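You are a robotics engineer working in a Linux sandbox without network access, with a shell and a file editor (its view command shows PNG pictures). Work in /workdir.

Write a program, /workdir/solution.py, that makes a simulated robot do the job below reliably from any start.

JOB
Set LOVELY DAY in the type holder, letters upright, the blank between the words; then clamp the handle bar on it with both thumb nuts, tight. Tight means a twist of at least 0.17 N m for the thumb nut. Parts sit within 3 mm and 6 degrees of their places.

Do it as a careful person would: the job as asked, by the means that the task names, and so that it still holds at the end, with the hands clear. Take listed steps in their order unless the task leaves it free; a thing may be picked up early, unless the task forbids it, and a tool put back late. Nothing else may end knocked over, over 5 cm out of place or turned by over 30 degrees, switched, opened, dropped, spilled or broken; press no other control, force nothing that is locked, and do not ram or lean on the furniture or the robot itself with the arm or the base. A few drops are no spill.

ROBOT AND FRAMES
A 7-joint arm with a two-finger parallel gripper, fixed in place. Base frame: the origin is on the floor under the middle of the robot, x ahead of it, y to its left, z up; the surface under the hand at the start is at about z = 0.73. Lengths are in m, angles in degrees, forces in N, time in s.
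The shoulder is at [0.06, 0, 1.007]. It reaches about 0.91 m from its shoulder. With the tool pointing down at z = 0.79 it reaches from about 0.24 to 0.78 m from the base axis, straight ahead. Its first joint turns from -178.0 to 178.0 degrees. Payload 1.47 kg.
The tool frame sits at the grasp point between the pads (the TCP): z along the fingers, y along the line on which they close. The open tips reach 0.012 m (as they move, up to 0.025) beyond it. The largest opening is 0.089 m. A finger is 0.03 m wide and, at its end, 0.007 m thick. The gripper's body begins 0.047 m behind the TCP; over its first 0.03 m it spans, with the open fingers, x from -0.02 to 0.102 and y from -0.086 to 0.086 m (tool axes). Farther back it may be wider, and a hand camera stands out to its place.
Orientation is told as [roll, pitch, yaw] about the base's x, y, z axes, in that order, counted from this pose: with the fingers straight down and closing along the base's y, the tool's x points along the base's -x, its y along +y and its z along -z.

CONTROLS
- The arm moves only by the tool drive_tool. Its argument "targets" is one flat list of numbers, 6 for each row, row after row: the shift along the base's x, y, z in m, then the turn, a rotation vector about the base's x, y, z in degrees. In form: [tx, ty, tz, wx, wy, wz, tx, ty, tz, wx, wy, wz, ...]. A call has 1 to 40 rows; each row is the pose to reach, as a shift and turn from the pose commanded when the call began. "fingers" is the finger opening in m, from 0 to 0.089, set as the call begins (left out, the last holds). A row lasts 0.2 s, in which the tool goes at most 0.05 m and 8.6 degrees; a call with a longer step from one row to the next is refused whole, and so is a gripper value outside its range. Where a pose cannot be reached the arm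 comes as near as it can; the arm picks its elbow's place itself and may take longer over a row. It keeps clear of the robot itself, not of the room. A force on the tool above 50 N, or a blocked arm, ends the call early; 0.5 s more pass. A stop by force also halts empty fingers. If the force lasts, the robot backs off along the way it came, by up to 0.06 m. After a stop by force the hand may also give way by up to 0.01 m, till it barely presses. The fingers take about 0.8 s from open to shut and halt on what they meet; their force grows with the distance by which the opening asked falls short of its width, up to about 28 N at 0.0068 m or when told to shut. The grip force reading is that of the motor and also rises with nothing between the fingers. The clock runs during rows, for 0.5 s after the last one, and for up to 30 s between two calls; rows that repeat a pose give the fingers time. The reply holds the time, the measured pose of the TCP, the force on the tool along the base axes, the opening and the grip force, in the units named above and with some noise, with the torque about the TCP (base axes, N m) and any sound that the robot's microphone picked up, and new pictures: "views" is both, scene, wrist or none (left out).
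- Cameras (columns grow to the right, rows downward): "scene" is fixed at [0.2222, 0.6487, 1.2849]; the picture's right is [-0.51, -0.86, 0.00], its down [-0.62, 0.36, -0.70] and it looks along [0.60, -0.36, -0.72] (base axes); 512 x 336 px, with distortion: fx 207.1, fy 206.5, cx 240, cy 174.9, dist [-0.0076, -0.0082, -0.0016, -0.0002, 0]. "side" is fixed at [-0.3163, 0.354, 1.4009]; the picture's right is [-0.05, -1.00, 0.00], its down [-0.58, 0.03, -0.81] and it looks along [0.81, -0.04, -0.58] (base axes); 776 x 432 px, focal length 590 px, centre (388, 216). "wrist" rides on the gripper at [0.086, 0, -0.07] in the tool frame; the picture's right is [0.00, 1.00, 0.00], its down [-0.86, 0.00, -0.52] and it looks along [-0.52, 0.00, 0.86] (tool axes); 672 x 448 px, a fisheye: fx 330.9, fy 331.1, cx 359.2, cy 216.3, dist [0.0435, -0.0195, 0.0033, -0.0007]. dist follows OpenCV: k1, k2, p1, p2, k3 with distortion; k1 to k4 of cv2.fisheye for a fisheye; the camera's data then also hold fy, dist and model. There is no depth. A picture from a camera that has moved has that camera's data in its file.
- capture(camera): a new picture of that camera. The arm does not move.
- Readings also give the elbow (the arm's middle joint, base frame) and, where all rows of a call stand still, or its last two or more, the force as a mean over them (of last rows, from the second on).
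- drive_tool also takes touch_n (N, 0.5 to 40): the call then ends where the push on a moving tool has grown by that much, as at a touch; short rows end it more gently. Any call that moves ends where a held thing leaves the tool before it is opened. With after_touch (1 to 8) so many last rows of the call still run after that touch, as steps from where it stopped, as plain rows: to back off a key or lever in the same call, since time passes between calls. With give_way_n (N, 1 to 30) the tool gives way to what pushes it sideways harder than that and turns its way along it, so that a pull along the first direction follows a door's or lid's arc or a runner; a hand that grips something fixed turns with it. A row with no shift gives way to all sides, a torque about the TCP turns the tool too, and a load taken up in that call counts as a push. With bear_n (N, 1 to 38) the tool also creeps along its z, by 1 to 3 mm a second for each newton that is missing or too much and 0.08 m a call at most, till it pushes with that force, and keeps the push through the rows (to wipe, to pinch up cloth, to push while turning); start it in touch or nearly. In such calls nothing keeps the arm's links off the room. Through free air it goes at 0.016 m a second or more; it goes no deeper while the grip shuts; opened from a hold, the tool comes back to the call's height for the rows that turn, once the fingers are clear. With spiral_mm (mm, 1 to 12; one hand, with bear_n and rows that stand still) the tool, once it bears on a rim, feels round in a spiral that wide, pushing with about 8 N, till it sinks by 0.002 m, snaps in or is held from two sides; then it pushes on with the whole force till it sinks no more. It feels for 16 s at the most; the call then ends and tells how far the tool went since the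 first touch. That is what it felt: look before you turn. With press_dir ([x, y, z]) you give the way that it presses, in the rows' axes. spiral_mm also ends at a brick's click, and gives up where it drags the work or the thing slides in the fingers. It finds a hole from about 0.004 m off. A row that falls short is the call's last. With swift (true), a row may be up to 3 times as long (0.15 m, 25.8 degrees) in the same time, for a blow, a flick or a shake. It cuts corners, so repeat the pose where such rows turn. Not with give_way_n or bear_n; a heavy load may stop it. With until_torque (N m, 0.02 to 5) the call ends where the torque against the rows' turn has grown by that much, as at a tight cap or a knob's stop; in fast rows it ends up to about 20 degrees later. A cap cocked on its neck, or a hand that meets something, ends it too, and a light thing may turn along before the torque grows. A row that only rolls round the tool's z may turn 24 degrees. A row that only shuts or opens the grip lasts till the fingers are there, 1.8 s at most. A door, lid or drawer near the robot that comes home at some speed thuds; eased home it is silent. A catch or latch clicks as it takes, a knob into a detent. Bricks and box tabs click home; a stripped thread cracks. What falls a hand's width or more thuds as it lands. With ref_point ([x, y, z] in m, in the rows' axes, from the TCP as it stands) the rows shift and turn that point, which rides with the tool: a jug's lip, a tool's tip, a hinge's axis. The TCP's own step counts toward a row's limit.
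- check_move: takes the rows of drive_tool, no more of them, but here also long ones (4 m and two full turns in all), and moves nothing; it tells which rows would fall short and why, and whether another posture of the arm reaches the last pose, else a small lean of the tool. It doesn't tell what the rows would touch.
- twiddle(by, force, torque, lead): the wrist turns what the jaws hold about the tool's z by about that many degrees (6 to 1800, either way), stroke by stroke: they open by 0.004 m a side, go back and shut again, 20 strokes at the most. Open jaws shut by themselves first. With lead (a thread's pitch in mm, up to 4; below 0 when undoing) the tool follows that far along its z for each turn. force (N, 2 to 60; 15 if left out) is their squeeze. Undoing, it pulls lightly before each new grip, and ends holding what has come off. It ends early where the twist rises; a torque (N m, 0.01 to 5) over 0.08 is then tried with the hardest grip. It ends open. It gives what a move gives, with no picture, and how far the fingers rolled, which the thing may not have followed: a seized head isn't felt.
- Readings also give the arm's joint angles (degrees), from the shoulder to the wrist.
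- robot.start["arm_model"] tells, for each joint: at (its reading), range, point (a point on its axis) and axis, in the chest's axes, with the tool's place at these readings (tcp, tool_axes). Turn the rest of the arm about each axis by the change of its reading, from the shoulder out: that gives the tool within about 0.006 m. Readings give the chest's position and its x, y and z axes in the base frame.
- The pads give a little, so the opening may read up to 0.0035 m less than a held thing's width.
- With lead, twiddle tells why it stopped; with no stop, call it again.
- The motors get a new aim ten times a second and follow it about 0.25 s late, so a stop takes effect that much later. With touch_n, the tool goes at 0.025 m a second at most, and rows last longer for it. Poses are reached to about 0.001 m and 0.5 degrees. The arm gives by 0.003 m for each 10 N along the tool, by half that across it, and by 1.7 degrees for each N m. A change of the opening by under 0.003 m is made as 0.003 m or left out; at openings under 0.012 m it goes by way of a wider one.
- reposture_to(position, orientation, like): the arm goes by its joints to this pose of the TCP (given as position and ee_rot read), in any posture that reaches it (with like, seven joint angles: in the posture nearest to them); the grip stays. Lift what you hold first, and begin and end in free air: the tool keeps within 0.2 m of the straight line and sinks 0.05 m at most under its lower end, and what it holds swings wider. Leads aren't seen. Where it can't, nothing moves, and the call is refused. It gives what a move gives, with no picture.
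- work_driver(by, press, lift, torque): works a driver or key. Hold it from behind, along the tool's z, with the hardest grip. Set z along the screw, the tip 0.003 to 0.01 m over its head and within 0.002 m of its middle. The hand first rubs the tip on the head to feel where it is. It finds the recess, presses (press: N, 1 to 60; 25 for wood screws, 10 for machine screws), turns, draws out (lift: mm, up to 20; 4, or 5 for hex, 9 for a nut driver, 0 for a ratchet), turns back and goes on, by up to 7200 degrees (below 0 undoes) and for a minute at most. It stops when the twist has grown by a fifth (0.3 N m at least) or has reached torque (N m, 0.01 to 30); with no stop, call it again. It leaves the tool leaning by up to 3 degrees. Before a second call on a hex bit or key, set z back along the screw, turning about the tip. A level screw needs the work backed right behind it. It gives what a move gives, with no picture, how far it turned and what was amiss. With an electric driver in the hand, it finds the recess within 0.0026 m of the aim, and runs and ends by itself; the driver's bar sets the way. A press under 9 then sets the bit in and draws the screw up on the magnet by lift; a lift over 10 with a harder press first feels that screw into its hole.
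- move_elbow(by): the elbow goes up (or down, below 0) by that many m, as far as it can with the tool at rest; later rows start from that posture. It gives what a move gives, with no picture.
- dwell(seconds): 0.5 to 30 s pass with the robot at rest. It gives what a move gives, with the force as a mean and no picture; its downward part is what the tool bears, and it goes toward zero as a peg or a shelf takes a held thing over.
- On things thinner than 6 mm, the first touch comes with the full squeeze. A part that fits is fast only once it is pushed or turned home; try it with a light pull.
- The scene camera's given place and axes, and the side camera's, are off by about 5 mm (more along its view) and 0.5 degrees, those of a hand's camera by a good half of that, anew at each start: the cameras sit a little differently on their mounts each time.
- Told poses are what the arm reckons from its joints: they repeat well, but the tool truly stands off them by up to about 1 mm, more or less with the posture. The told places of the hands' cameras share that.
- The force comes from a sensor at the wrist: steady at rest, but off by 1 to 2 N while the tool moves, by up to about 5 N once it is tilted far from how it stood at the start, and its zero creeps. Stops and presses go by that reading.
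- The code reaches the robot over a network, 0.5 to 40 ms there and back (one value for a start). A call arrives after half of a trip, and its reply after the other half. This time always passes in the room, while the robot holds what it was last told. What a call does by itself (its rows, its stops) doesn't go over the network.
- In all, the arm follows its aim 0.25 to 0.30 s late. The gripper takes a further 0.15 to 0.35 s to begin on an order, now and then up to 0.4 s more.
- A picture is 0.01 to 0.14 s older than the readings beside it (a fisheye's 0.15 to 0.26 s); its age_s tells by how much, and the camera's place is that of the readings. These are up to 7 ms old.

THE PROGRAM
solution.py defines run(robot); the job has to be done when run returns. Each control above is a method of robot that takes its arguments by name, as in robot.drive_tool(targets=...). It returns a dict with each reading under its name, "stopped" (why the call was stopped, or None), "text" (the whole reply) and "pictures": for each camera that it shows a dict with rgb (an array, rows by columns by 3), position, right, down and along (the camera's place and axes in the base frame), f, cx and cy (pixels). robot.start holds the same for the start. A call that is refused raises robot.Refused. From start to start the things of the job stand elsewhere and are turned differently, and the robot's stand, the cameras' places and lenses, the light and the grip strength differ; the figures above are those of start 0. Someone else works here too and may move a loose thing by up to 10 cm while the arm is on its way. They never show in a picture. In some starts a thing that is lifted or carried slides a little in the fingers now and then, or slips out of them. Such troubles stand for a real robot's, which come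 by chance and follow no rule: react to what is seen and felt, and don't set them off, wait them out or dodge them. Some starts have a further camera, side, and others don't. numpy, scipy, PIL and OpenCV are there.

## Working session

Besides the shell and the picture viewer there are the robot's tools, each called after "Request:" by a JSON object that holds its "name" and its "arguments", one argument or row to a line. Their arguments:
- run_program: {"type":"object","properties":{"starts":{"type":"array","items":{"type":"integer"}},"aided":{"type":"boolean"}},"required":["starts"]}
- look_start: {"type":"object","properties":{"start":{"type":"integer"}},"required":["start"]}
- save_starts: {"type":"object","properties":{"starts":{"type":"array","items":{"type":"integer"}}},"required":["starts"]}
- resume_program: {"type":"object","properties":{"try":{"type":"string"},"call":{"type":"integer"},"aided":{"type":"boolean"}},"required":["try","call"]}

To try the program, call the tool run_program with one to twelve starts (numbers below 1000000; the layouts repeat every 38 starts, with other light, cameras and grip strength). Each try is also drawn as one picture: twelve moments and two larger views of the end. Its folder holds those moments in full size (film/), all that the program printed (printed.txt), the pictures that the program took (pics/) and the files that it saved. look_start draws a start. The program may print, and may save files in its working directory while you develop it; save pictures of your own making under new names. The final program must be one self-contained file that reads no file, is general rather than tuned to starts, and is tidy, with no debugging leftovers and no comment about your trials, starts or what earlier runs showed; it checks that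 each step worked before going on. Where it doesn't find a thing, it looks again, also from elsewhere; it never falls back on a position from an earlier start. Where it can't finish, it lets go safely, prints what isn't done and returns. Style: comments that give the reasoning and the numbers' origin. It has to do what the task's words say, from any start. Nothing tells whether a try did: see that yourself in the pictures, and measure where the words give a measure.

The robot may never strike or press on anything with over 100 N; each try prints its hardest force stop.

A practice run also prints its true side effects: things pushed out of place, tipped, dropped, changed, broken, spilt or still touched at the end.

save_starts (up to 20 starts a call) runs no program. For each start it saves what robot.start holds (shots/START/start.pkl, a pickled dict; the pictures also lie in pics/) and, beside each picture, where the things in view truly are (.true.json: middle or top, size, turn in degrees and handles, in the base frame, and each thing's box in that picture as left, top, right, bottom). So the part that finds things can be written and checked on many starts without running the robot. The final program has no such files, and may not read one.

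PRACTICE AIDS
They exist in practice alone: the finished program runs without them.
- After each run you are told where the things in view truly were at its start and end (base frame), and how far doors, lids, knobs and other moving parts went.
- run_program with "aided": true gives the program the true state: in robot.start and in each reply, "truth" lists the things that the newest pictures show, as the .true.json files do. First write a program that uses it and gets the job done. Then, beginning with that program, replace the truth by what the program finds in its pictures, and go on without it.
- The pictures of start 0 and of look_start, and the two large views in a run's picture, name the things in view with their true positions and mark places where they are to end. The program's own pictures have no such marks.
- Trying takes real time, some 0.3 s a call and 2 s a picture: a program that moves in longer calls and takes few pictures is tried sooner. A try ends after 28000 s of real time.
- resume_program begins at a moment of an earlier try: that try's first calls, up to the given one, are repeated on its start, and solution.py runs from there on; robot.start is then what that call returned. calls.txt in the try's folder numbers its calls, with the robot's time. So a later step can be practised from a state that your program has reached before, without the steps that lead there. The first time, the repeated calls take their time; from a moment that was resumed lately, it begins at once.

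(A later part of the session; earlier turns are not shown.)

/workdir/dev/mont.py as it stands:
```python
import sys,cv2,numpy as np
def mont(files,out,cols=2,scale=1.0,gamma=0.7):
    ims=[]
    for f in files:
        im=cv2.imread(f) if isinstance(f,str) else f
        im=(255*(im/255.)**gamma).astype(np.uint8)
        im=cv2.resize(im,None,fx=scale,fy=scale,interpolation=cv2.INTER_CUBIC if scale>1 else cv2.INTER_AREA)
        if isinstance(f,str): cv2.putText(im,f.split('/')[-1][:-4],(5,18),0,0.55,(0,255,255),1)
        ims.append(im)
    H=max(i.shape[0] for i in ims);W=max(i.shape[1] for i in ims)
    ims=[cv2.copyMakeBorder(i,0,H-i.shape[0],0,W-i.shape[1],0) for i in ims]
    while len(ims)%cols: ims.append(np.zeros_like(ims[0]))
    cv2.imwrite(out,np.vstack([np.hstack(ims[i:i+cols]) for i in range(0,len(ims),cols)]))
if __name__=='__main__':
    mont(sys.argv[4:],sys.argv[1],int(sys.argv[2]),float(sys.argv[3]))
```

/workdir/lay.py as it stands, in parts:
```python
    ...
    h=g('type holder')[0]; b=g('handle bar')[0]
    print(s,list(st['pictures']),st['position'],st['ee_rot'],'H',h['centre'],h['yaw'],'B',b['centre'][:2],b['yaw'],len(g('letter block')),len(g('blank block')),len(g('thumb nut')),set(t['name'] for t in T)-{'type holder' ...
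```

View /workdir/pics/a.png

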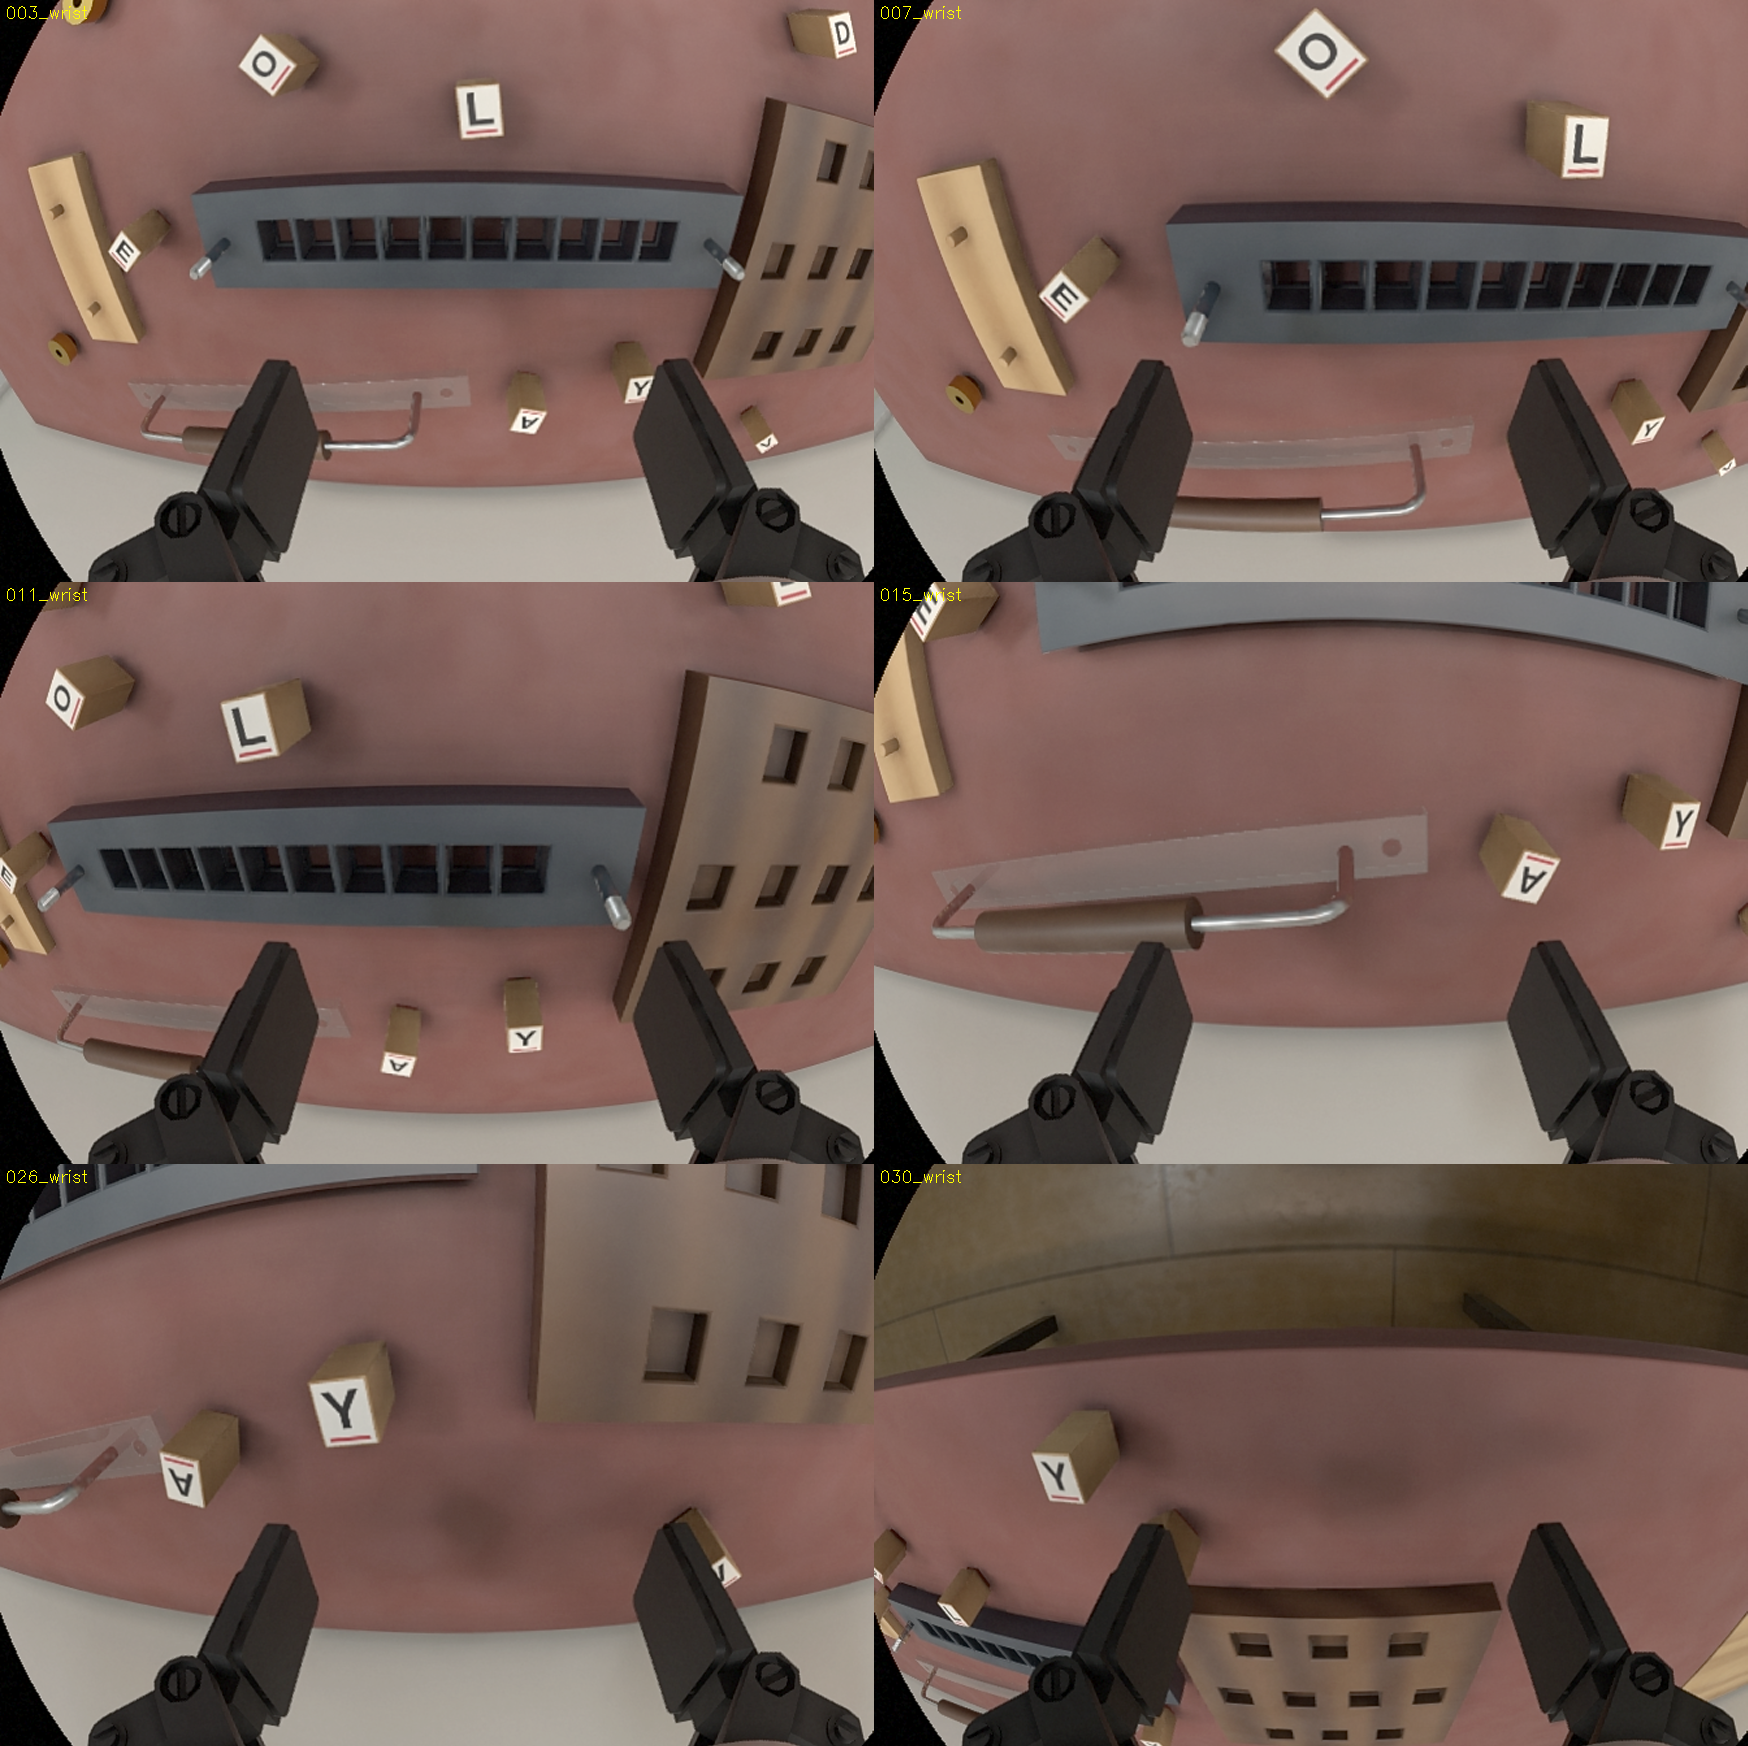

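```bash
cd /workdir; cat > dev/geo.py <<'E'
import numpy as np, cv2, json, pickle
from scipy.spatial.transform import Rotation as Rot
class Cam:
    def __init__(s,d,rgb=None):
        s.p=np.array(d['position'],float); R=np.array([d['right'],d['down'],d['along']],float).T
        u,_,v=np.linalg.svd(R); s.R=u@v
        s.f=np.array([d['f'],d.get('fy',d['f'])]); s.c=np.array([d['cx'],d['cy']]); s.k=np.array(d.get('dist',[0]*5),float)
        s.fish=d.get('model')=='fisheye'; s.rgb=d.get('rgb',rgb)
    def proj(s,P):
        q=(np.asarray(P,float)-s.p)@s.R
        if s.fish:
            r=np.hypot(q[...,0],q[...,1])+1e-12; t=np.arctan2(r,q[...,2]); t2=t*t; k=s.k
            td=t*(1+t2*(k[0]+t2*(k[1]+t2*(k[2]+t2*k[3]))))
            return q[...,:2]*(td/r)[...,None]*s.f+s.c
        x=q[...,:2]/q[...,2:3]; r2=(x*x).sum(-1,keepdims=True)
        return x*(1+s.k[0]*r2+s.k[1]*r2*r2)*s.f+s.c
    def ray(s,uv):
        x=(np.asarray(uv,float)-s.c)/s.f
        if s.fish:
            td=np.linalg.norm(x,axis=-1)+1e-12; t=td.copy(); k=s.k
            for _ in range(8):
                t2=t*t; t=td/(1+t2*(k[0]+t2*(k[1]+t2*(k[2]+t2*k[3]))))
            d=np.concatenate([x*(np.sin(t)/td)[...,None],np.cos(t)[...,None]],-1)
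        else:
            y=x.copy()
            for _ in range(5):
                r2=(y*y).sum(-1,keepdims=True); y=x/(1+s.k[0]*r2+s.k[1]*r2*r2)
            d=np.concatenate([y,np.ones_like(y[...,:1])],-1); d/=np.linalg.norm(d,axis=-1,keepdims=True)
        return d@s.R.T
    def onz(s,uv,z):
        d=s.ray(uv); return s.p+d*((z-s.p[2])/d[...,2])[...,None]
    def plane(s,o,ex,ey,xs,ys):
        X,Y=np.meshgrid(xs,ys); P=np.asarray(o)+X[...,None]*ex+Y[...,None]*ey
        uv=s.proj(P).astype(np.float32)
        return cv2.remap(s.rgb,uv[...,0],uv[...,1],cv2.INTER_CUBIC)
def load(path):
    return Cam(json.load(open(path+'.json')),cv2.imread(path+'.png')[...,::-1].copy())
def tri(cams,uvs):
    A=np.zeros((3,3));b=np.zeros(3)
    for c,u in zip(cams,uvs):
        d=c.ray(np.array(u,float)); M=np.eye(3)-np.outer(d,d); A+=M; b+=M@c.p
    return np.linalg.solve(A,b)
E
cat > dev/t1.py <<'E'
import sys; sys.path.insert(0,'/workdir/dev')
from geo import *
from mont import mont
ims=[]
for s in range(38):
    st=pickle.load(open(f'/workdir/shots/{s}/start.pkl','rb'))
    T=json.load(open(f'/workdir/shots/{s}/all.json'))
    acc=np.zeros((400,300,3),np.uint8)
    xs=np.arange(300)*.004-.15; ys=np.arange(400)*-.004+.95
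    for n in ['scene','side','wrist']:
        c=Cam(st['pictures'][n]); im=c.plane([0,0,.73],np.array([1,0,0]),np.array([0,1,0]),xs,ys)
        m=(im[...,0]>1.35*im[...,1].astype(float))&(im[...,2]>0.8*im[...,1])
        acc=np.where((m|(acc.sum(2)==0))[...,None],im,acc)
    acc=np.ascontiguousarray(acc[...,::-1])
    px=lambda p:(int((p[0]+.15)/.004),int((.95-p[1])/.004))
    for t in T:
        cv2.circle(acc,px(t['centre']),3,(0,255,255) if 'nut' in t['name'] else (0,255,0),-1)
    cv2.circle(acc,px([.06,0]),4,(255,0,255),-1);cv2.circle(acc,px([.06,0]),int(.72/.004),(255,0,255),1)
    cv2.circle(acc,px(st['position']),4,(255,255,0),-1)
    cv2.putText(acc,str(s),(5,25),0,0.9,(0,255,255),2)
    ims.append(acc)
mont(ims,'/workdir/pics/a.png',10,0.62)
E
python3 dev/t1.py
```

```text
(no output)
```

View /workdir/pics/a.png

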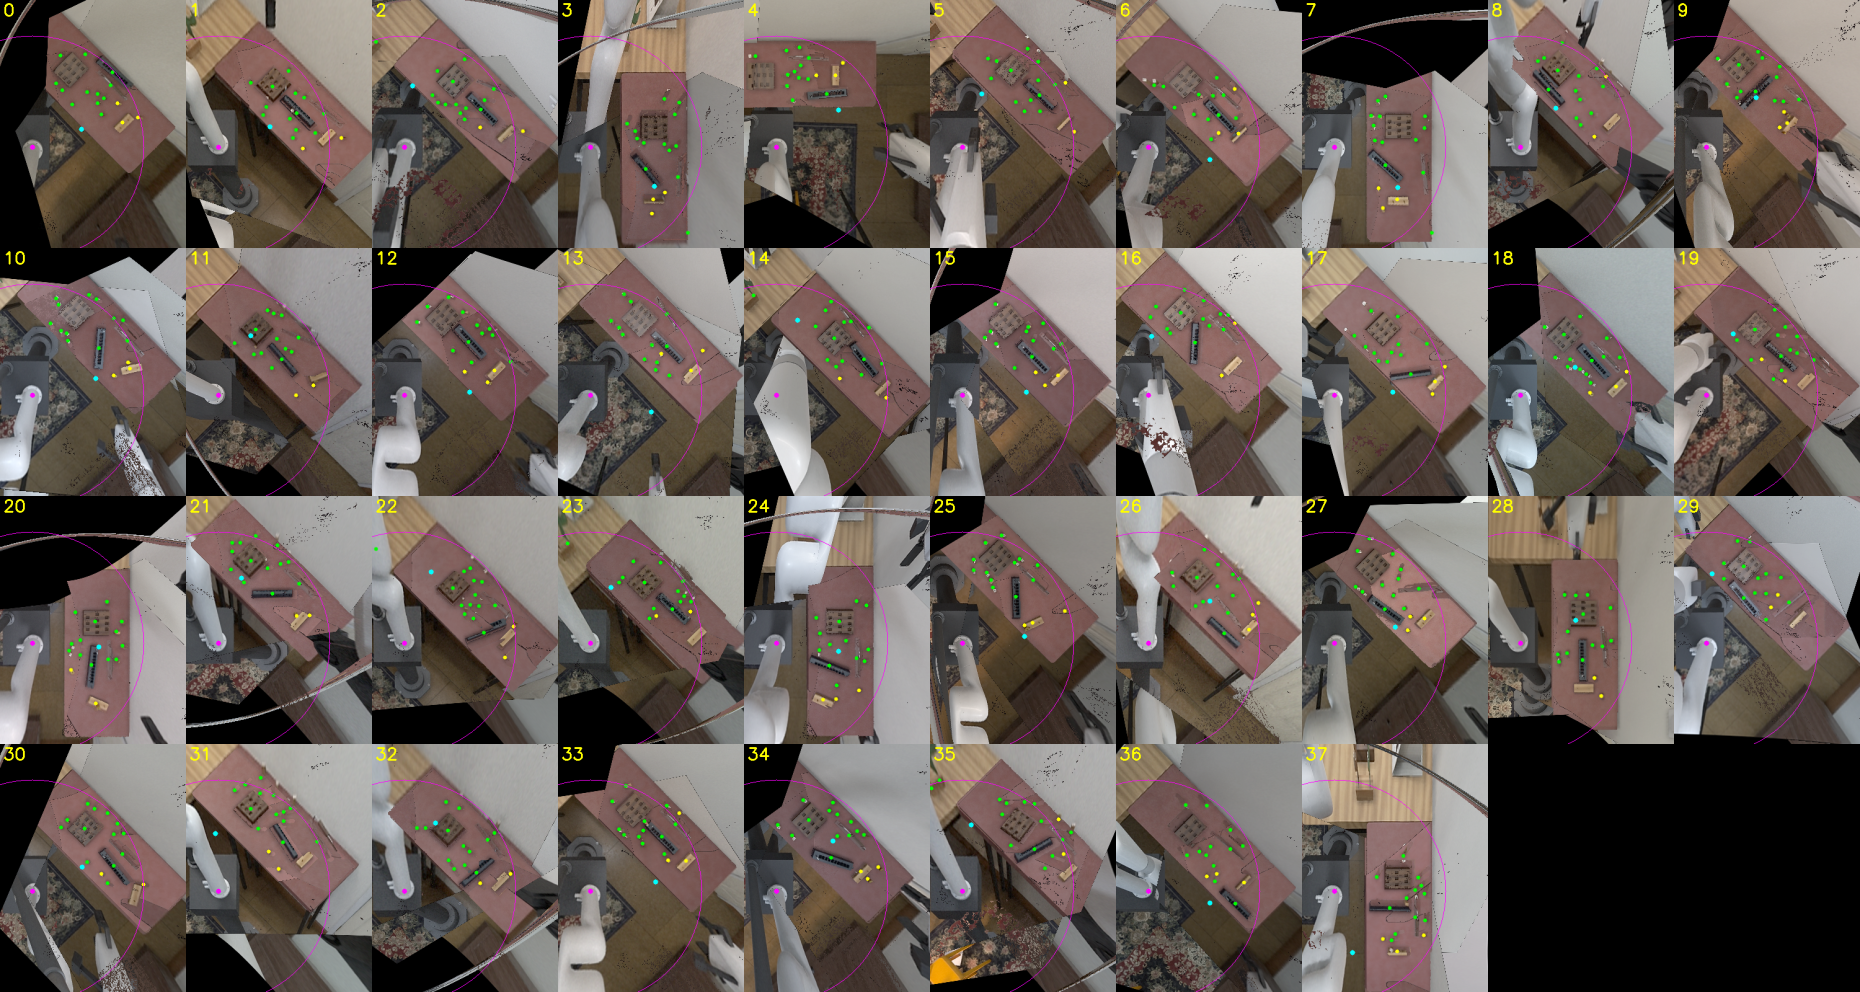

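```bash
cd /workdir; cat > dev/t2.py <<'E'
import sys; sys.path.insert(0,'/workdir/dev')
from geo import *
W={}
for s in range(38):
    st=pickle.load(open(f'/workdir/shots/{s}/start.pkl','rb'))
    T=json.load(open(f'/workdir/shots/{s}/all.json'))
    c=Cam(st['pictures']['wrist']); im=cv2.GaussianBlur(c.rgb,(0,0),1).astype(float)
    m=((im[...,0]>1.3*im[...,1])&(im[...,2]>0.8*im[...,1])&(im[...,0]>35)).astype(np.uint8)
    m=cv2.morphologyEx(m,cv2.MORPH_OPEN,np.ones((5,5)))
    n,l,stt,_=cv2.connectedComponentsWithStats(m); m=l==1+np.argmax(stt[1:,4])
    v,u=np.nonzero(m); P=c.onz(np.c_[u,v],.73)[:,:2]
    h=[t for t in T if t['name'] in('type rest',)]
    (cx,cy),(w,hh),a=cv2.minAreaRect(P.astype(np.float32))
    a=0 if s in(3,7,20,24,28,37) else 90 if s==4 else 45
    nrm=np.array([np.cos(np.radians(a)),np.sin(np.radians(a))]); t=np.array([-nrm[1],nrm[0]])
    d=np.percentile(P@nrm,99.97); d0=np.percentile(P@nrm,0.03)
    W[s]=(a,d)
    o=[]
    for x in T:
        if x['name'] in('letter block','blank block','thumb nut','handle bar','type holder'):
            p=np.array(x['centre'][:2]); dw=d-p@nrm; r=np.hypot(p[0]-.06,p[1])
            if x['name'] in('handle bar','type holder'):
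                u=np.array([np.cos(np.radians(x['yaw'])),np.sin(np.radians(x['yaw']))])*.118
                if x['name']=='type holder': o.append('HOLD(w%.0f r%.0f)'%(1e3*(dw-abs(u@nrm)),1e3*max(np.hypot(*(p+u-[.06,0])),np.hypot(*(p-u-[.06,0])))))
                else: o.append('bar(w%.0f r%.0f)'%(dw*1e3,r*1e3))
            elif dw<.07 or r>.70: o.append('%s(w%.0f r%.0f)'%(x['name'][:2],dw*1e3,r*1e3))
    print(s,a,'wall %.3f front %.3f'%(d,d0),' '.join(o))
json.dump(W,open('/workdir/dev/walls.json','w'))
E
python3 dev/t2.py
```

```text
0 45 wall 0.787 front 0.357 HOLD(w29 r729) bar(w106 r642) th(w126 r707)
1 45 wall 0.788 front 0.361 HOLD(w235 r601) bar(w113 r713) th(w144 r795)
2 45 wall 0.789 front 0.366 HOLD(w224 r599) bar(w75 r686) th(w131 r771)
3 0 wall 0.677 front 0.288 HOLD(w185 r490) le(w65 r552) le(w44 r642) bar(w53 r596)
4 90 wall 0.679 front 0.262 HOLD(w323 r567) le(w54 r628) le(w37 r659) bar(w104 r611)
5 45 wall 0.833 front 0.409 HOLD(w202 r632) le(w54 r737) le(w46 r760) bar(w84 r719) th(w211 r726) th(w27 r783)
6 45 wall 0.726 front 0.309 HOLD(w213 r549) le(w56 r627) bar(w105 r588) th(w26 r670)
7 0 wall 0.686 front 0.282 HOLD(w212 r457) le(w42 r617) le(w46 r593) bar(w56 r593)
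8 45 wall 0.780 front 0.356 HOLD(w343 r471) le(w72 r724) le(w31 r706) bar(w84 r661) th(w27 r714)
9 45 wall 0.787 front 0.364 HOLD(w150 r595) le(w43 r703) le(w73 r701) bar(w105 r670)
10 45 wall 0.830 front 0.406 HOLD(w181 r607) bl(w72 r742) le(w34 r756) le(w58 r744) le(w67 r720) bar(w106 r706)
11 45 wall 0.729 front 0.310 HOLD(w225 r507) le(w62 r636) le(w34 r657) bar(w57 r637)
12 45 wall 0.776 front 0.357 HOLD(w192 r555) le(w56 r689) le(w43 r696) bar(w97 r716)
13 45 wall 0.822 front 0.399 HOLD(w208 r622) bar(w62 r718) th(w64 r780)
14 45 wall 0.783 front 0.366 HOLD(w166 r652) le(w63 r700) le(w115 r709) le(w9 r740) bar(w66 r675) th(w249 r709)
15 45 wall 0.777 front 0.358 HOLD(w242 r557) le(w39 r696) le(w51 r716) bar(w106 r661)
16 45 wall 0.771 front 0.360 HOLD(w190 r549) le(w83 r718) bl(w43 r709) le(w29 r701) le(w3 r726) bar(w87 r643) th(w7 r725)
17 45 wall 0.783 front 0.358 HOLD(w202 r628) bar(w86 r680) th(w108 r734)
18 45 wall 0.729 front 0.317 HOLD(w197 r557) le(w34 r666) le(w62 r686) le(w58 r636) bar(w133 r590) th(w97 r700)
19 45 wall 0.783 front 0.363 HOLD(w219 r592) le(w39 r706) le(w58 r698) bar(w92 r726)
20 0 wall 0.679 front 0.285 HOLD(w225 r446) le(w41 r578) le(w43 r592) bar(w131 r499)
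21 45 wall 0.780 front 0.365 HOLD(w180 r567) le(w78 r732) le(w24 r735) le(w48 r691) bar(w98 r646)
22 45 wall 0.731 front 0.308 HOLD(w169 r633) le(w46 r643) le(w53 r639) bar(w101 r634) th(w113 r713)
23 45 wall 0.776 front 0.360 HOLD(w203 r629) le(w45 r690) le(w86 r702) bar(w30 r717)
24 0 wall 0.682 front 0.266 HOLD(w173 r487) le(w54 r580) le(w29 r594) le(w43 r629) bar(w107 r524)
25 45 wall 0.770 front 0.354 HOLD(w194 r537) le(w31 r697) le(w56 r742) bar(w116 r613)
26 45 wall 0.785 front 0.363 HOLD(w350 r574) le(w61 r702) le(w37 r715) le(w43 r703) le(w69 r675) bar(w241 r548) th(w58 r754)
27 45 wall 0.773 front 0.358 HOLD(w327 r446) le(w95 r712) bl(w59 r686) bar(w99 r646)
28 0 wall 0.684 front 0.266 HOLD(w226 r457) le(w44 r623) le(w41 r583) bar(w95 r529)
29 45 wall 0.780 front 0.360 HOLD(w351 r417) le(w77 r712) bar(w175 r594)
30 45 wall 0.781 front 0.362 HOLD(w239 r603) le(w57 r698) le(w41 r698) le(w41 r702) bar(w159 r628) th(w200 r718)
31 45 wall 0.780 front 0.355 HOLD(w196 r544) le(w28 r781) le(w129 r711) le(w32 r708) le(w48 r714) bar(w62 r712)
32 45 wall 0.730 front 0.311 HOLD(w158 r587) le(w60 r641) le(w14 r689) bar(w74 r630)
33 45 wall 0.819 front 0.403 HOLD(w204 r604) bl(w133 r718) le(w40 r738) bar(w83 r698) th(w16 r762)
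34 45 wall 0.728 front 0.314 HOLD(w233 r496) le(w44 r649) le(w25 r677) le(w29 r672) le(w60 r630) le(w28 r658) bar(w98 r592)
35 45 wall 0.824 front 0.408 HOLD(w149 r654) le(w56 r729) bl(w91 r701) le(w18 r796) bar(w90 r725) th(w13 r776)
36 45 wall 0.734 front 0.310 HOLD(w349 r666) le(w36 r667) le(w55 r674) le(w38 r661) bar(w127 r593)
37 0 wall 0.678 front 0.251 HOLD(w145 r486) le(w40 r578) le(w33 r614) le(w59 r560) bar(w98 r546) th(w44 r640)
```

```bash
cd /workdir; cat > dev/t3.py <<'E'
import sys; sys.path.insert(0,'/workdir/dev')
from geo import *
np.set_printoptions(precision=4,suppress=True,linewidth=150)
for s in (0,3,20):
    st=pickle.load(open(f'/workdir/shots/{s}/start.pkl','rb'))
    m=st['arm_model']; q=np.radians(m['at']); P=np.array(m['point']); A=np.array(m['axis']); tcp=np.array(m['tcp']); Rt=np.array(m['tool_axes'])
    # go to zero config
    R=np.eye(3);t=np.zeros(3)
    for i in range(7):
        p=R@P[i]+t; a=R@A[i]; print(i,p,a)
        Ri=Rot.from_rotvec(-a/np.linalg.norm(a)*q[i]).as_matrix(); R=Ri@R; t=Ri@(t-p)+p
    print(R@tcp+t,'\n',R@Rt.T, m['range'])
for s in range(0,38,2):
    st=pickle.load(open(f'/workdir/shots/{s}/start.pkl','rb'))
    w=st['pictures']['wrist']; R=Rot.from_euler('xyz',st['ee_rot'],degrees=True).as_matrix()@np.diag([-1,1,-1])
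    print(s,R.T@(w['position']-np.array(st['position'])),R.T@w['along'],w['f'],w['cx'],w['cy'],w['dist'],w['rgb'].shape,st['joint angles'])
E
python3 dev/t3.py
```

```text
0 [0.06 0.   0.  ] [0. 0. 1.]
1 [0.06 0.   0.  ] [0. 1. 0.]
2 [ 0.06   -0.0001  0.293 ] [-0.0001 -0.0001  1.    ]
3 [ 0.1124 -0.      0.293 ] [0.0001 1.     0.    ]
4 [ 0.0349 -0.      0.6355] [-0. -0.  1.]
5 [ 0.0349 -0.      0.6355] [ 0.0001  1.     -0.    ]
6 [-0.0411  0.      0.7325] [0.0001 0.     1.    ]
[-0.0411  0.      0.8823] 
 [[-1.     -0.0001  0.0001]
 [ 0.0001 -1.      0.    ]
 [ 0.0001  0.      1.    ]] [[-175.0, 175.0], [-116.0, 118.0], [-175.0, 175.0], [-3.0, 181.0], [-175.0, 175.0], [-95.0, 178.0], [-175.0, 175.0]]
0 [0.06 0.   0.  ] [0. 0. 1.]
1 [0.06 0.   0.  ] [0. 1. 0.]
2 [ 0.06  -0.     0.293] [-0.0001  0.      1.    ]
3 [0.1125 0.     0.293 ] [ 0.0001  1.     -0.0001]
4 [0.035  0.     0.6355] [-0.      0.0001  1.    ]
5 [0.035  0.     0.6355] [-0.  1. -0.]
6 [-0.041   0.      0.7325] [-0.0001  0.0001  1.    ]
[-0.0409  0.0001  0.8823] 
 [[-1.      0.     -0.0001]
 [-0.     -1.      0.0001]
 [-0.0001  0.0001  1.    ]] [[-175.0, 175.0], [-116.0, 118.0], [-175.0, 175.0], [-3.0, 181.0], [-175.0, 175.0], [-95.0, 178.0], [-175.0, 175.0]]
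0 [0.06 0.   0.  ] [0. 0. 1.]
1 [0.06 0.   0.  ] [-0.  1.  0.]
2 [0.0601 0.     0.293 ] [-0.      0.0001  1.    ]
3 [0.1125 0.     0.293 ] [-0.0001  1.     -0.0001]
4 [ 0.035  -0.      0.6354] [-0.      0.0001  1.0001]
5 [ 0.035  -0.      0.6354] [-0.0001  1.     -0.0001]
6 [-0.0411  0.      0.7325] [0.     0.0001 1.    ]
[-0.041   0.0001  0.8823] 
 [[-1.      0.0001  0.    ]
 [-0.0001 -1.      0.0001]
 [ 0.      0.0001  1.    ]] [[-175.0, 175.0], [-116.0, 118.0], [-175.0, 175.0], [-3.0, 181.0], [-175.0, 175.0], [-95.0, 178.0], [-175.0, 175.0]]
0 [ 0.0866  0.0002 -0.0702] [-0.5163  0.0002  0.8563] 330.9 359.2 216.3 [ 0.0435 -0.0195  0.0033 -0.0007] (448, 672, 3) [69.5, -36.3, -34.9, 123.7, -19.9, 87.7, -138.9]
2 [ 0.0863 -0.0004 -0.07  ] [-0.5152  0.0005  0.8571] 330.9 359.2 216.3 [ 0.0435 -0.0195  0.0033 -0.0007] (448, 672, 3) [82.5, -15.8, 0.2, 117.4, 0.1, 78.3, -97.2]
4 [ 0.0862  0.0003 -0.0701] [-0.517  -0.0001  0.856 ] 330.9 359.2 216.3 [ 0.0435 -0.0195  0.0033 -0.0007] (448, 672, 3) [30.9, -2.0, 0.3, 109.5, -0.3, 72.6, -148.7]
6 [ 0.0868  0.0002 -0.0697] [-0.5176  0.0001  0.8556] 330.9 359.2 216.3 [ 0.0435 -0.0195  0.0033 -0.0007] (448, 672, 3) [-100.1, -53.6, 66.6, 124.9, 47.8, 85.5, 128.8]
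8 [ 0.0859 -0.0001 -0.0699] [-0.5179 -0.0012  0.8554] 330.9 359.2 216.3 [ 0.0435 -0.0195  0.0033 -0.0007] (448, 672, 3) [47.2, -26.8, 0.7, 136.2, 0.3, 70.5, -132.3]
10 [ 0.0867  0.     -0.0698] [-0.5177 -0.0002  0.8555] 330.9 359.2 216.3 [ 0.0435 -0.0195  0.0033 -0.0007] (448, 672, 3) [95.2, -32.5, -68.6, 123.9, -31.7, 72.1, -139.1]
12 [ 0.0864  0.0001 -0.0699] [-0.5165  0.0001  0.8562] 330.9 359.2 216.3 [ 0.0435 -0.0195  0.0033 -0.0007] (448, 672, 3) [87.4, -38.6, -64.7, 114.7, -34.6, 85.2, -148.0]
14 [ 0.0858 -0.0001 -0.0698] [-0.5184 -0.0006  0.8551] 330.9 359.2 216.3 [ 0.0435 -0.0195  0.0033 -0.0007] (448, 672, 3) [74.0, 4.3, 0.1, 97.0, 0.0, 78.6, -105.9]
16 [ 0.0868  0.0001 -0.0699] [-0.5173  0.0005  0.8558] 330.9 359.2 216.3 [ 0.0435 -0.0195  0.0033 -0.0007] (448, 672, 3) [86.4, -18.4, 0.5, 128.2, 0.2, 70.2, -93.2]
18 [ 0.0863  0.0009 -0.0699] [-0.5176 -0.002   0.8556] 330.9 359.2 216.3 [ 0.0435 -0.0195  0.0033 -0.0007] (448, 672, 3) [72.0, -20.6, -37.1, 115.2, -12.4, 81.7, -141.5]
20 [ 0.0861  0.0003 -0.0697] [-0.5171  0.0004  0.8559] 330.9 359.2 216.3 [ 0.0435 -0.0195  0.0033 -0.0007] (448, 672, 3) [84.2, -39.0, -67.1, 113.9, -35.7, 84.8, -153.5]
22 [ 0.0864 -0.0002 -0.0701] [-0.5176  0.0012  0.8557] 330.9 359.2 216.3 [ 0.0435 -0.0195  0.0033 -0.0007] (448, 672, 3) [69.7, 2.7, -0.1, 105.4, 0.0, 72.0, -110.3]
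24 [ 0.0863  0.0006 -0.0698] [-0.5169 -0.0012  0.856 ] 330.9 359.2 216.3 [ 0.0435 -0.0195  0.0033 -0.0007] (448, 672, 3) [-93.8, -48.4, 61.9, 118.8, 41.2, 89.3, 136.7]
26 [ 0.0863  0.0001 -0.0702] [-0.5163  0.0013  0.8564] 330.9 359.2 216.3 [ 0.0435 -0.0195  0.0033 -0.0007] (448, 672, 3) [33.0, 0.6, 1.5, 104.3, 0.0, 75.2, -145.4]
28 [ 0.0864  0.0001 -0.0701] [-0.5163 -0.0009  0.8564] 330.9 359.2 216.3 [ 0.0435 -0.0195  0.0033 -0.0007] (448, 672, 3) [72.0, -24.5, -42.6, 128.4, -17.3, 71.0, -142.1]
30 [ 0.0859  0.0001 -0.07  ] [-0.5169 -0.0011  0.856 ] 330.9 359.2 216.3 [ 0.0435 -0.0195  0.0033 -0.0007] (448, 672, 3) [61.3, -27.9, -28.6, 128.1, -13.3, 77.2, -141.4]
32 [ 0.0861  0.0004 -0.0697] [-0.5178  0.0011  0.8556] 330.9 359.2 216.3 [ 0.0435 -0.0195  0.0033 -0.0007] (448, 672, 3) [65.5, 0.7, 0.2, 100.8, 0.1, 78.6, -114.4]
34 [ 0.0862  0.     -0.0701] [-0.5182  0.0013  0.8552] 330.9 359.2 216.3 [ 0.0435 -0.0195  0.0033 -0.0007] (448, 672, 3) [39.4, 1.6, 2.1, 103.3, -0.1, 75.1, -138.5]
36 [ 0.0862  0.0001 -0.0698] [-0.5181  0.0003  0.8553] 330.9 359.2 216.3 [ 0.0435 -0.0195  0.0033 -0.0007] (448, 672, 3) [-99.1, -53.4, 66.5, 124.9, 47.6, 85.5, 129.8]
```

```bash
cd /workdir; cat > dev/kin.py <<'E'
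import numpy as np
from scipy.spatial.transform import Rotation as Rot
DOWN=np.diag([-1.,1,-1])
def Rz(a):
    a=np.radians(a);c,s=np.cos(a),np.sin(a);o=np.zeros_like(c)
    return np.stack([np.stack([c,-s,o],-1),np.stack([s,c,o],-1),np.stack([o,o,o+1],-1)],-2)
def Ry(a):
    a=np.radians(a);c,s=np.cos(a),np.sin(a);o=np.zeros_like(c)
    return np.stack([np.stack([c,o,s],-1),np.stack([o,o+1,o],-1),np.stack([-s,o,c],-1)],-2)
def tool(yaw,pitch=0,roll=0): return Rot.from_euler('xyz',[roll,pitch,yaw],degrees=True).as_matrix()@DOWN
def ee(R): return Rot.from_matrix(R@DOWN).as_euler('xyz',degrees=True)
wrap=lambda a:(np.asarray(a)+180)%360-180
class Kin:
    def __init__(s,start):
        m=start['arm_model']; R=np.eye(3);t=np.zeros(3);P=[]
        for q,p,a in zip(m['at'],m['point'],m['axis']):
            p=R@p+t;a=R@a;P.append(p)
            Ri=Rot.from_rotvec(-a/np.linalg.norm(a)*q,degrees=True).as_matrix();R=Ri@R;t=Ri@(t-p)+p
        s.S=P[1]+start['chest position']; s.u=P[3]-P[1]; s.f=P[5]-P[3]; s.h=R@m['tcp']+t-P[5]
        for v in(s.u,s.f,s.h): v[1]=0
        s.T=np.diag([-1.,-1,1]); s.lim=np.array(m['range'])
    def fk(s,q):
        q=np.asarray(q,float)
        R3=Rz(q[...,0])@Ry(q[...,1])@Rz(q[...,2]); E=s.S+R3@s.u
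        R4=R3@Ry(q[...,3]); W=E+R4@s.f
        R6=R4@Rz(q[...,4])@Ry(q[...,5]); p=W+R6@s.h
        return p,R6@Rz(q[...,6])@s.T,E,W
    def all(s,p,R):
        q7=np.arange(s.lim[6,0],s.lim[6,1],.5)
        R6=R@s.T@Rz(-q7); d=p-R6@s.h-s.S
        lu,lf=np.linalg.norm(s.u),np.linalg.norm(s.f)
        c=((d*d).sum(1)-lu*lu-lf*lf)/(2*lu*lf)
        q4=np.degrees(np.arccos(np.clip(c,-1,1))+np.arctan2(s.u[0],s.u[2])-np.arctan2(s.f[0],s.f[2]))
        v=Ry(-q4)@s.u+s.f
        m=np.einsum('nji,nj->ni',R6,d); k=v[:,2]/np.hypot(m[:,0],m[:,2])
        ok=(abs(c)<1)&(abs(k)<1); out=[]
        q7,R6,d,q4,v,m,k=[x[ok] for x in(q7,R6,d,q4,v,m,k)]
        for sg in(1,-1):
            q6=wrap(np.degrees(np.arctan2(-m[:,0],m[:,2])+sg*np.arccos(k)))
            R5=R6@Ry(-q6); n=np.einsum('nji,nj->ni',R5,d)
            q5=np.degrees(np.arctan2(-n[:,1]*v[:,0],n[:,0]*v[:,0]))
            R3=R5@Rz(-q5)@Ry(-q4)
            for g in(1,-1):
                q1=np.degrees(np.arctan2(g*R3[:,1,2],g*R3[:,0,2])); q2=g*np.degrees(np.arccos(np.clip(R3[:,2,2],-1,1)))
                q3=np.degrees(np.arctan2(g*R3[:,2,1],-g*R3[:,2,0]))
                out.append(np.c_[q1,q2,q3,q4,q5,q6,q7])
        Q=np.vstack(out)
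        return Q[((Q>s.lim[:,0])&(Q<s.lim[:,1])).all(1)]
    def ik(s,p,R,margin=4):
        Q=s.all(np.asarray(p,float),R)
        room=np.minimum(Q-s.lim[:,0],s.lim[:,1]-Q)
        ok=(room.min(1)>margin)&(Q[:,5]>0)&(abs(Q[:,4])<70)&(abs(Q[:,2])<120)
        if not ok.any(): return None
        Q=Q[ok];room=room[ok]
        c=(Q[:,4]/30)**2+(Q[:,2]/90)**2+(np.maximum(0,20-room)**2).sum(1)/100
        return Q[np.argmin(c)]
E
cat > dev/t4.py <<'E'
import sys,time; sys.path.insert(0,'/workdir/dev')
from geo import *; from kin import *
np.set_printoptions(precision=1,suppress=True,linewidth=150)
st=pickle.load(open(f'/workdir/shots/0/start.pkl','rb')); K=Kin(st)
p,R,E,W=K.fk(st['joint angles']); print(p*1e3,st['position'],ee(R),E*1e3,st['elbow'])
for r in(.25,.35,.5,.65,.7,.73,.76,.8):
  for yaw,pitch in((-40,0),(-10,0),(0,0),(90,0),(180,0),(-20,-20),(-20,-40),(180,20)):
    t=time.time();q=K.ik([.06+r,0,.77],tool(yaw,pitch))
    print(r,yaw,pitch,q, None if q is None else np.abs(K.fk(q)[0]-[.06+r,0,.77]).max()<1e-6,'%.0fms'%(1e3*(time.time()-t)))
E
python3 dev/t4.py
```

```text
[ 374.1  115.5 1079.4] [0.3742, 0.1155, 1.0794] [-0.2  0.1 -0.1] [  39.5 -140.5 1268.4] [0.0399, -0.141, 1.2688]
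0.25 -40 0 [   0.   -15.8   -0.   173.2   -0.    22.7 -140. ] True 3ms
0.25 -10 0 [  19.8  -16.9  -25.5  172.7  -18.2   23.7 -158. ] True 2ms
0.25 0 0 [  33.2  -19.3  -42.6  171.9  -30.8   25.8 -159.5] True 2ms
0.25 90 0 [ -0.  -15.8   0.  173.2   0.   22.7  90. ] True 3ms
0.25 180 0 [ -0.  -15.8   0.  173.2   0.   22.7   0. ] True 2ms
0.25 -20 -20 None None 3ms
0.25 -20 -40 None None 2ms
0.25 180 20 None None 2ms
0.35 -40 0 [  -0.     2.1    0.   153.7   -0.    24.1 -140. ] True 2ms
0.35 -10 0 [ -73.     7.1   70.2  153.4  -15.8   25.1 -158.5] True 3ms
0.35 0 0 [ -81.5   12.9   76.8  152.5  -28.2   27.3 -159.5] True 2ms
0.35 90 0 [  0.    2.1  -0.  153.7   0.   24.1  90. ] True 2ms
0.35 180 0 [  0.    2.1  -0.  153.7   0.   24.1   0. ] True 2ms
0.35 -20 -20 None None 2ms
0.35 -20 -40 None None 2ms
0.35 180 20 None None 2ms
0.5 -40 0 [  -0.    23.6    0.   121.7   -0.    34.7 -140. ] True 2ms
0.5 -10 0 [ -23.2   25.7   23.4  121.2  -17.    36.1 -158. ] True 2ms
0.5 0 0 [ -35.9   29.3   36.6  120.5  -27.9   38.6 -160.5] True 2ms
0.5 90 0 [  0.   23.6  -0.  121.7   0.   34.7  90. ] True 2ms
0.5 180 0 [  0.   23.6  -0.  121.7   0.   34.7   0. ] True 2ms
0.5 -20 -20 [  26.1   21.2  -23.6  138.1   -0.8    4.2 -154. ] True 2ms
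0.5 -20 -40 None None 2ms
0.5 180 20 [  0.   19.3  -0.  139.2   0.    1.6   0. ] True 2ms
0.65 -40 0 [  -0.    48.5    0.    78.6   -0.    52.9 -140. ] True 1ms
0.65 -10 0 [ -14.6   50.7   20.7   78.1  -19.6   54.8 -159.5] True 1ms
0.65 0 0 [ -22.7   54.1   33.3   77.3  -31.7   57.9 -163.5] True 1ms
0.65 90 0 [ 0.  48.5 -0.  78.6  0.  52.9 90. ] True 2ms
0.65 180 0 [ 0.  48.5 -0.  78.6  0.  52.9  0. ] True 1ms
0.65 -20 -20 [  12.    40.1  -11.9  102.4   -1.    19.8 -155. ] True 2ms
0.65 -20 -40 None None 2ms
0.65 180 20 [  0.   39.   -0.  103.7   0.   17.3   0. ] True 2ms
0.7 -40 0 [  -0.    61.7    0.    54.7   -0.    63.6 -140. ] True 2ms
0.7 -10 0 [ -10.1   63.4   20.4   54.2  -20.    65.3 -162. ] True 1ms
0.7 0 0 [ -15.7   66.2   33.    53.4  -32.6   68.  -167.5] True 1ms
0.7 90 0 [ 0.  61.7 -0.  54.7  0.  63.6 90. ] True 1ms
0.7 180 0 [ 0.  61.7 -0.  54.7  0.  63.6  0. ] True 2ms
0.7 -20 -20 [   9.1   48.1   -9.7   87.2   -1.6   26.7 -155. ] True 1ms
0.7 -20 -40 [  16.    48.   -22.4   97.3  -52.4    0.  -101.5] True 2ms
0.7 180 20 [ 0.  47.1 -0.  88.8  0.  24.1  0. ] True 2ms
0.73 -40 0 None None 1ms
0.73 -10 0 None None 1ms
0.73 0 0 None None 1ms
0.73 90 0 None None 1ms
0.73 180 0 None None 1ms
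0.73 -20 -20 [   7.4   53.9   -8.5   76.4   -2.    31.6 -155. ] True 1ms
0.73 -20 -40 [  22.1   53.9  -25.6   93.8   -5.1    0.  -142. ] True 2ms
0.73 180 20 [ 0.  52.8 -0.  78.3  0.  29.   0. ] True 1ms
0.76 -40 0 None None 1ms
0.76 -10 0 None None 1ms
0.76 0 0 None None 1ms
0.76 90 0 None None 1ms
0.76 180 0 None None 1ms
0.76 -20 -20 [   6.2   61.1   -7.9   62.9   -1.5   37.8 -155.5] True 1ms
0.76 -20 -40 [  19.9   58.5  -24.3   84.2   -0.8    4.6 -146. ] True 1ms
0.76 180 20 [ 0.  59.7 -0.  65.4  0.  34.9  0. ] True 2ms
0.8 -40 0 None None 1ms
0.8 -10 0 None None 1ms
0.8 0 0 None None 1ms
0.8 90 0 None None 1ms
0.8 180 0 None None 1ms
0.8 -20 -20 None None 1ms
0.8 -20 -40 [  15.6   65.8  -22.1   68.5   -1.    12.1 -146.5] True 2ms
0.8 180 20 [ 0.  75.8 -0.  35.5  0.  48.7  0. ] True 1ms
```

```bash
cd /workdir; sed -i 's/ok=(room.min(1)>margin)&(Q\[:,5\]>0)&(abs(Q\[:,4\])<70)&(abs(Q\[:,2\])<120)/ok=(room.min(1)>margin)\&(abs(Q[:,4])<100)\&(abs(Q[:,2])<120)\&(abs(Q[:,0]-np.degrees(np.arctan2(p[1],p[0]-.06)))<100)/' dev/kin.py
cat > dev/ex.py <<'E'
import numpy as np, json, pickle
from kin import *
from geo import Cam
np.set_printoptions(precision=4,suppress=True,linewidth=170)
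def u2(a): return np.array([np.cos(np.radians(a)),np.sin(np.radians(a)),0])
class A:
    def __init__(s,robot):
        s.r=robot; s.K=Kin(robot.start); s.take(robot.start,True); s.shots=[]
    def take(s,rep,sync):
        s.last=rep; s.q=np.array(rep['joint angles']); s.mp=np.array(rep['position']); s.mR=tool(rep['ee_rot'][2],rep['ee_rot'][1],rep['ee_rot'][0])
        if sync: s.p=s.mp.copy(); s.R=s.mR.copy()
    def brief(s,tag=''):
        r=s.last; print(tag,r['clock'],r['position'],r['ee_rot'],'F',r.get('mean force',r['contact_force']),'M',r['moment'],'w',r['width'],r['grip_force'],'q',r['joint angles'],r['stopped'] or '', [l for l in r['text'].split('\n') if l.split(':')[0] not in ('clock','position','ee_rot','contact_force','mean force','moment','width','grip_force','joint angles','elbow','chest position','chest axes',"joints allow a turn about the tool's z of")])
    def go(s,p,R=None,step=.04,hold=2,**kw):
        R=s.R if R is None else R
        p=np.array(p,float); d=p-s.p; w=Rot.from_matrix(R@s.R.T).as_rotvec(degrees=True)
        n=int(max(1,np.ceil(np.linalg.norm(d)/step),np.ceil(np.linalg.norm(w)/8)))
        rows=[np.r_[d*k/n,w*k/n] for k in range(1,n+1)]+[np.r_[d,w]]*hold
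        rep=s.r.drive_tool(targets=[float(x) for x in np.ravel(rows)],**kw)
        s.p=p; s.R=R; s.take(rep,bool(rep['stopped']) or 'out of reach' in rep['text']); s.brief('go')
        return rep
    def jump(s,p,R):
        q=s.K.ik(p,R)
        print('want',np.array(p),ee(R),q)
        rep=s.r.reposture_to(position=[float(x) for x in p],orientation=[float(x) for x in ee(R)],like=[float(x) for x in q])
        s.take(rep,False); s.p=np.array(p,float); s.R=R; s.brief('jump')
    def shot(s,cam='wrist'):
        s.r.dwell(seconds=.5)
        rep=s.r.capture(camera=cam); d=dict(rep['pictures'][cam]); d['tcp']=rep.get('position'); d['ee']=rep.get('ee_rot'); d['truth']=rep.get('truth'); d['width']=rep.get('width'); d['q']=rep.get('joint angles')
        s.shots.append(d); pickle.dump(s.shots,open('shots.pkl','wb')); return d
    def visit(s,p,R,up=.93):
        s.go([s.p[0],s.p[1],max(up,s.p[2])])
        s.jump(np.r_[p[:2],max(up,p[2])],R); s.go(p)
E
cat > solution.py <<'E'
import sys; sys.path.insert(0,'/workdir/dev')
from ex import *
def run(robot):
    a=A(robot); T=json.load(open('/workdir/shots/16/all.json'))
    n=u2(45); t=u2(135)
    a.go(a.p,fingers=0.02)
    # gripper seen by the side camera
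    sc=robot.start['pictures']['side']; print(sc['position'],sc['along'])
    p=np.array([.15,.42,1.0])
    for y in (0,-90,-180):
        a.jump(p,tool(y)); a.shot('side'); a.shot('scene')
    # wall close up
    a.visit(n*.66+t*.0+[0,0,.85],tool(25,-10)); a.shot()
    a.visit(n*.66+t*.15+[0,0,.85],tool(30,-10)); a.shot()
    a.visit(n*.70+t*.25+[0,0,.85],tool(45,-30)); a.shot()
    a.go(a.p+n*.12,step=.004,touch_n=3); a.shot(); a.shot('side')
    print('tip',(a.mp+a.mR@[-.015,0,.025])@n,(a.mp+a.mR@[.015,0,.025])@n)
    a.go(a.p-n*.08)
    h=np.array(T[0]['centre']); print(T[0])
    for y in (-3,-93,-183,-273):
        R=tool(y); a.visit(h+[0,0,.07]+u2(y)*.01,R); a.shot()
    for x in T:
        if x['name'] in('thumb nut','blank block'): print(x)
E
```

```text
(no output)
```

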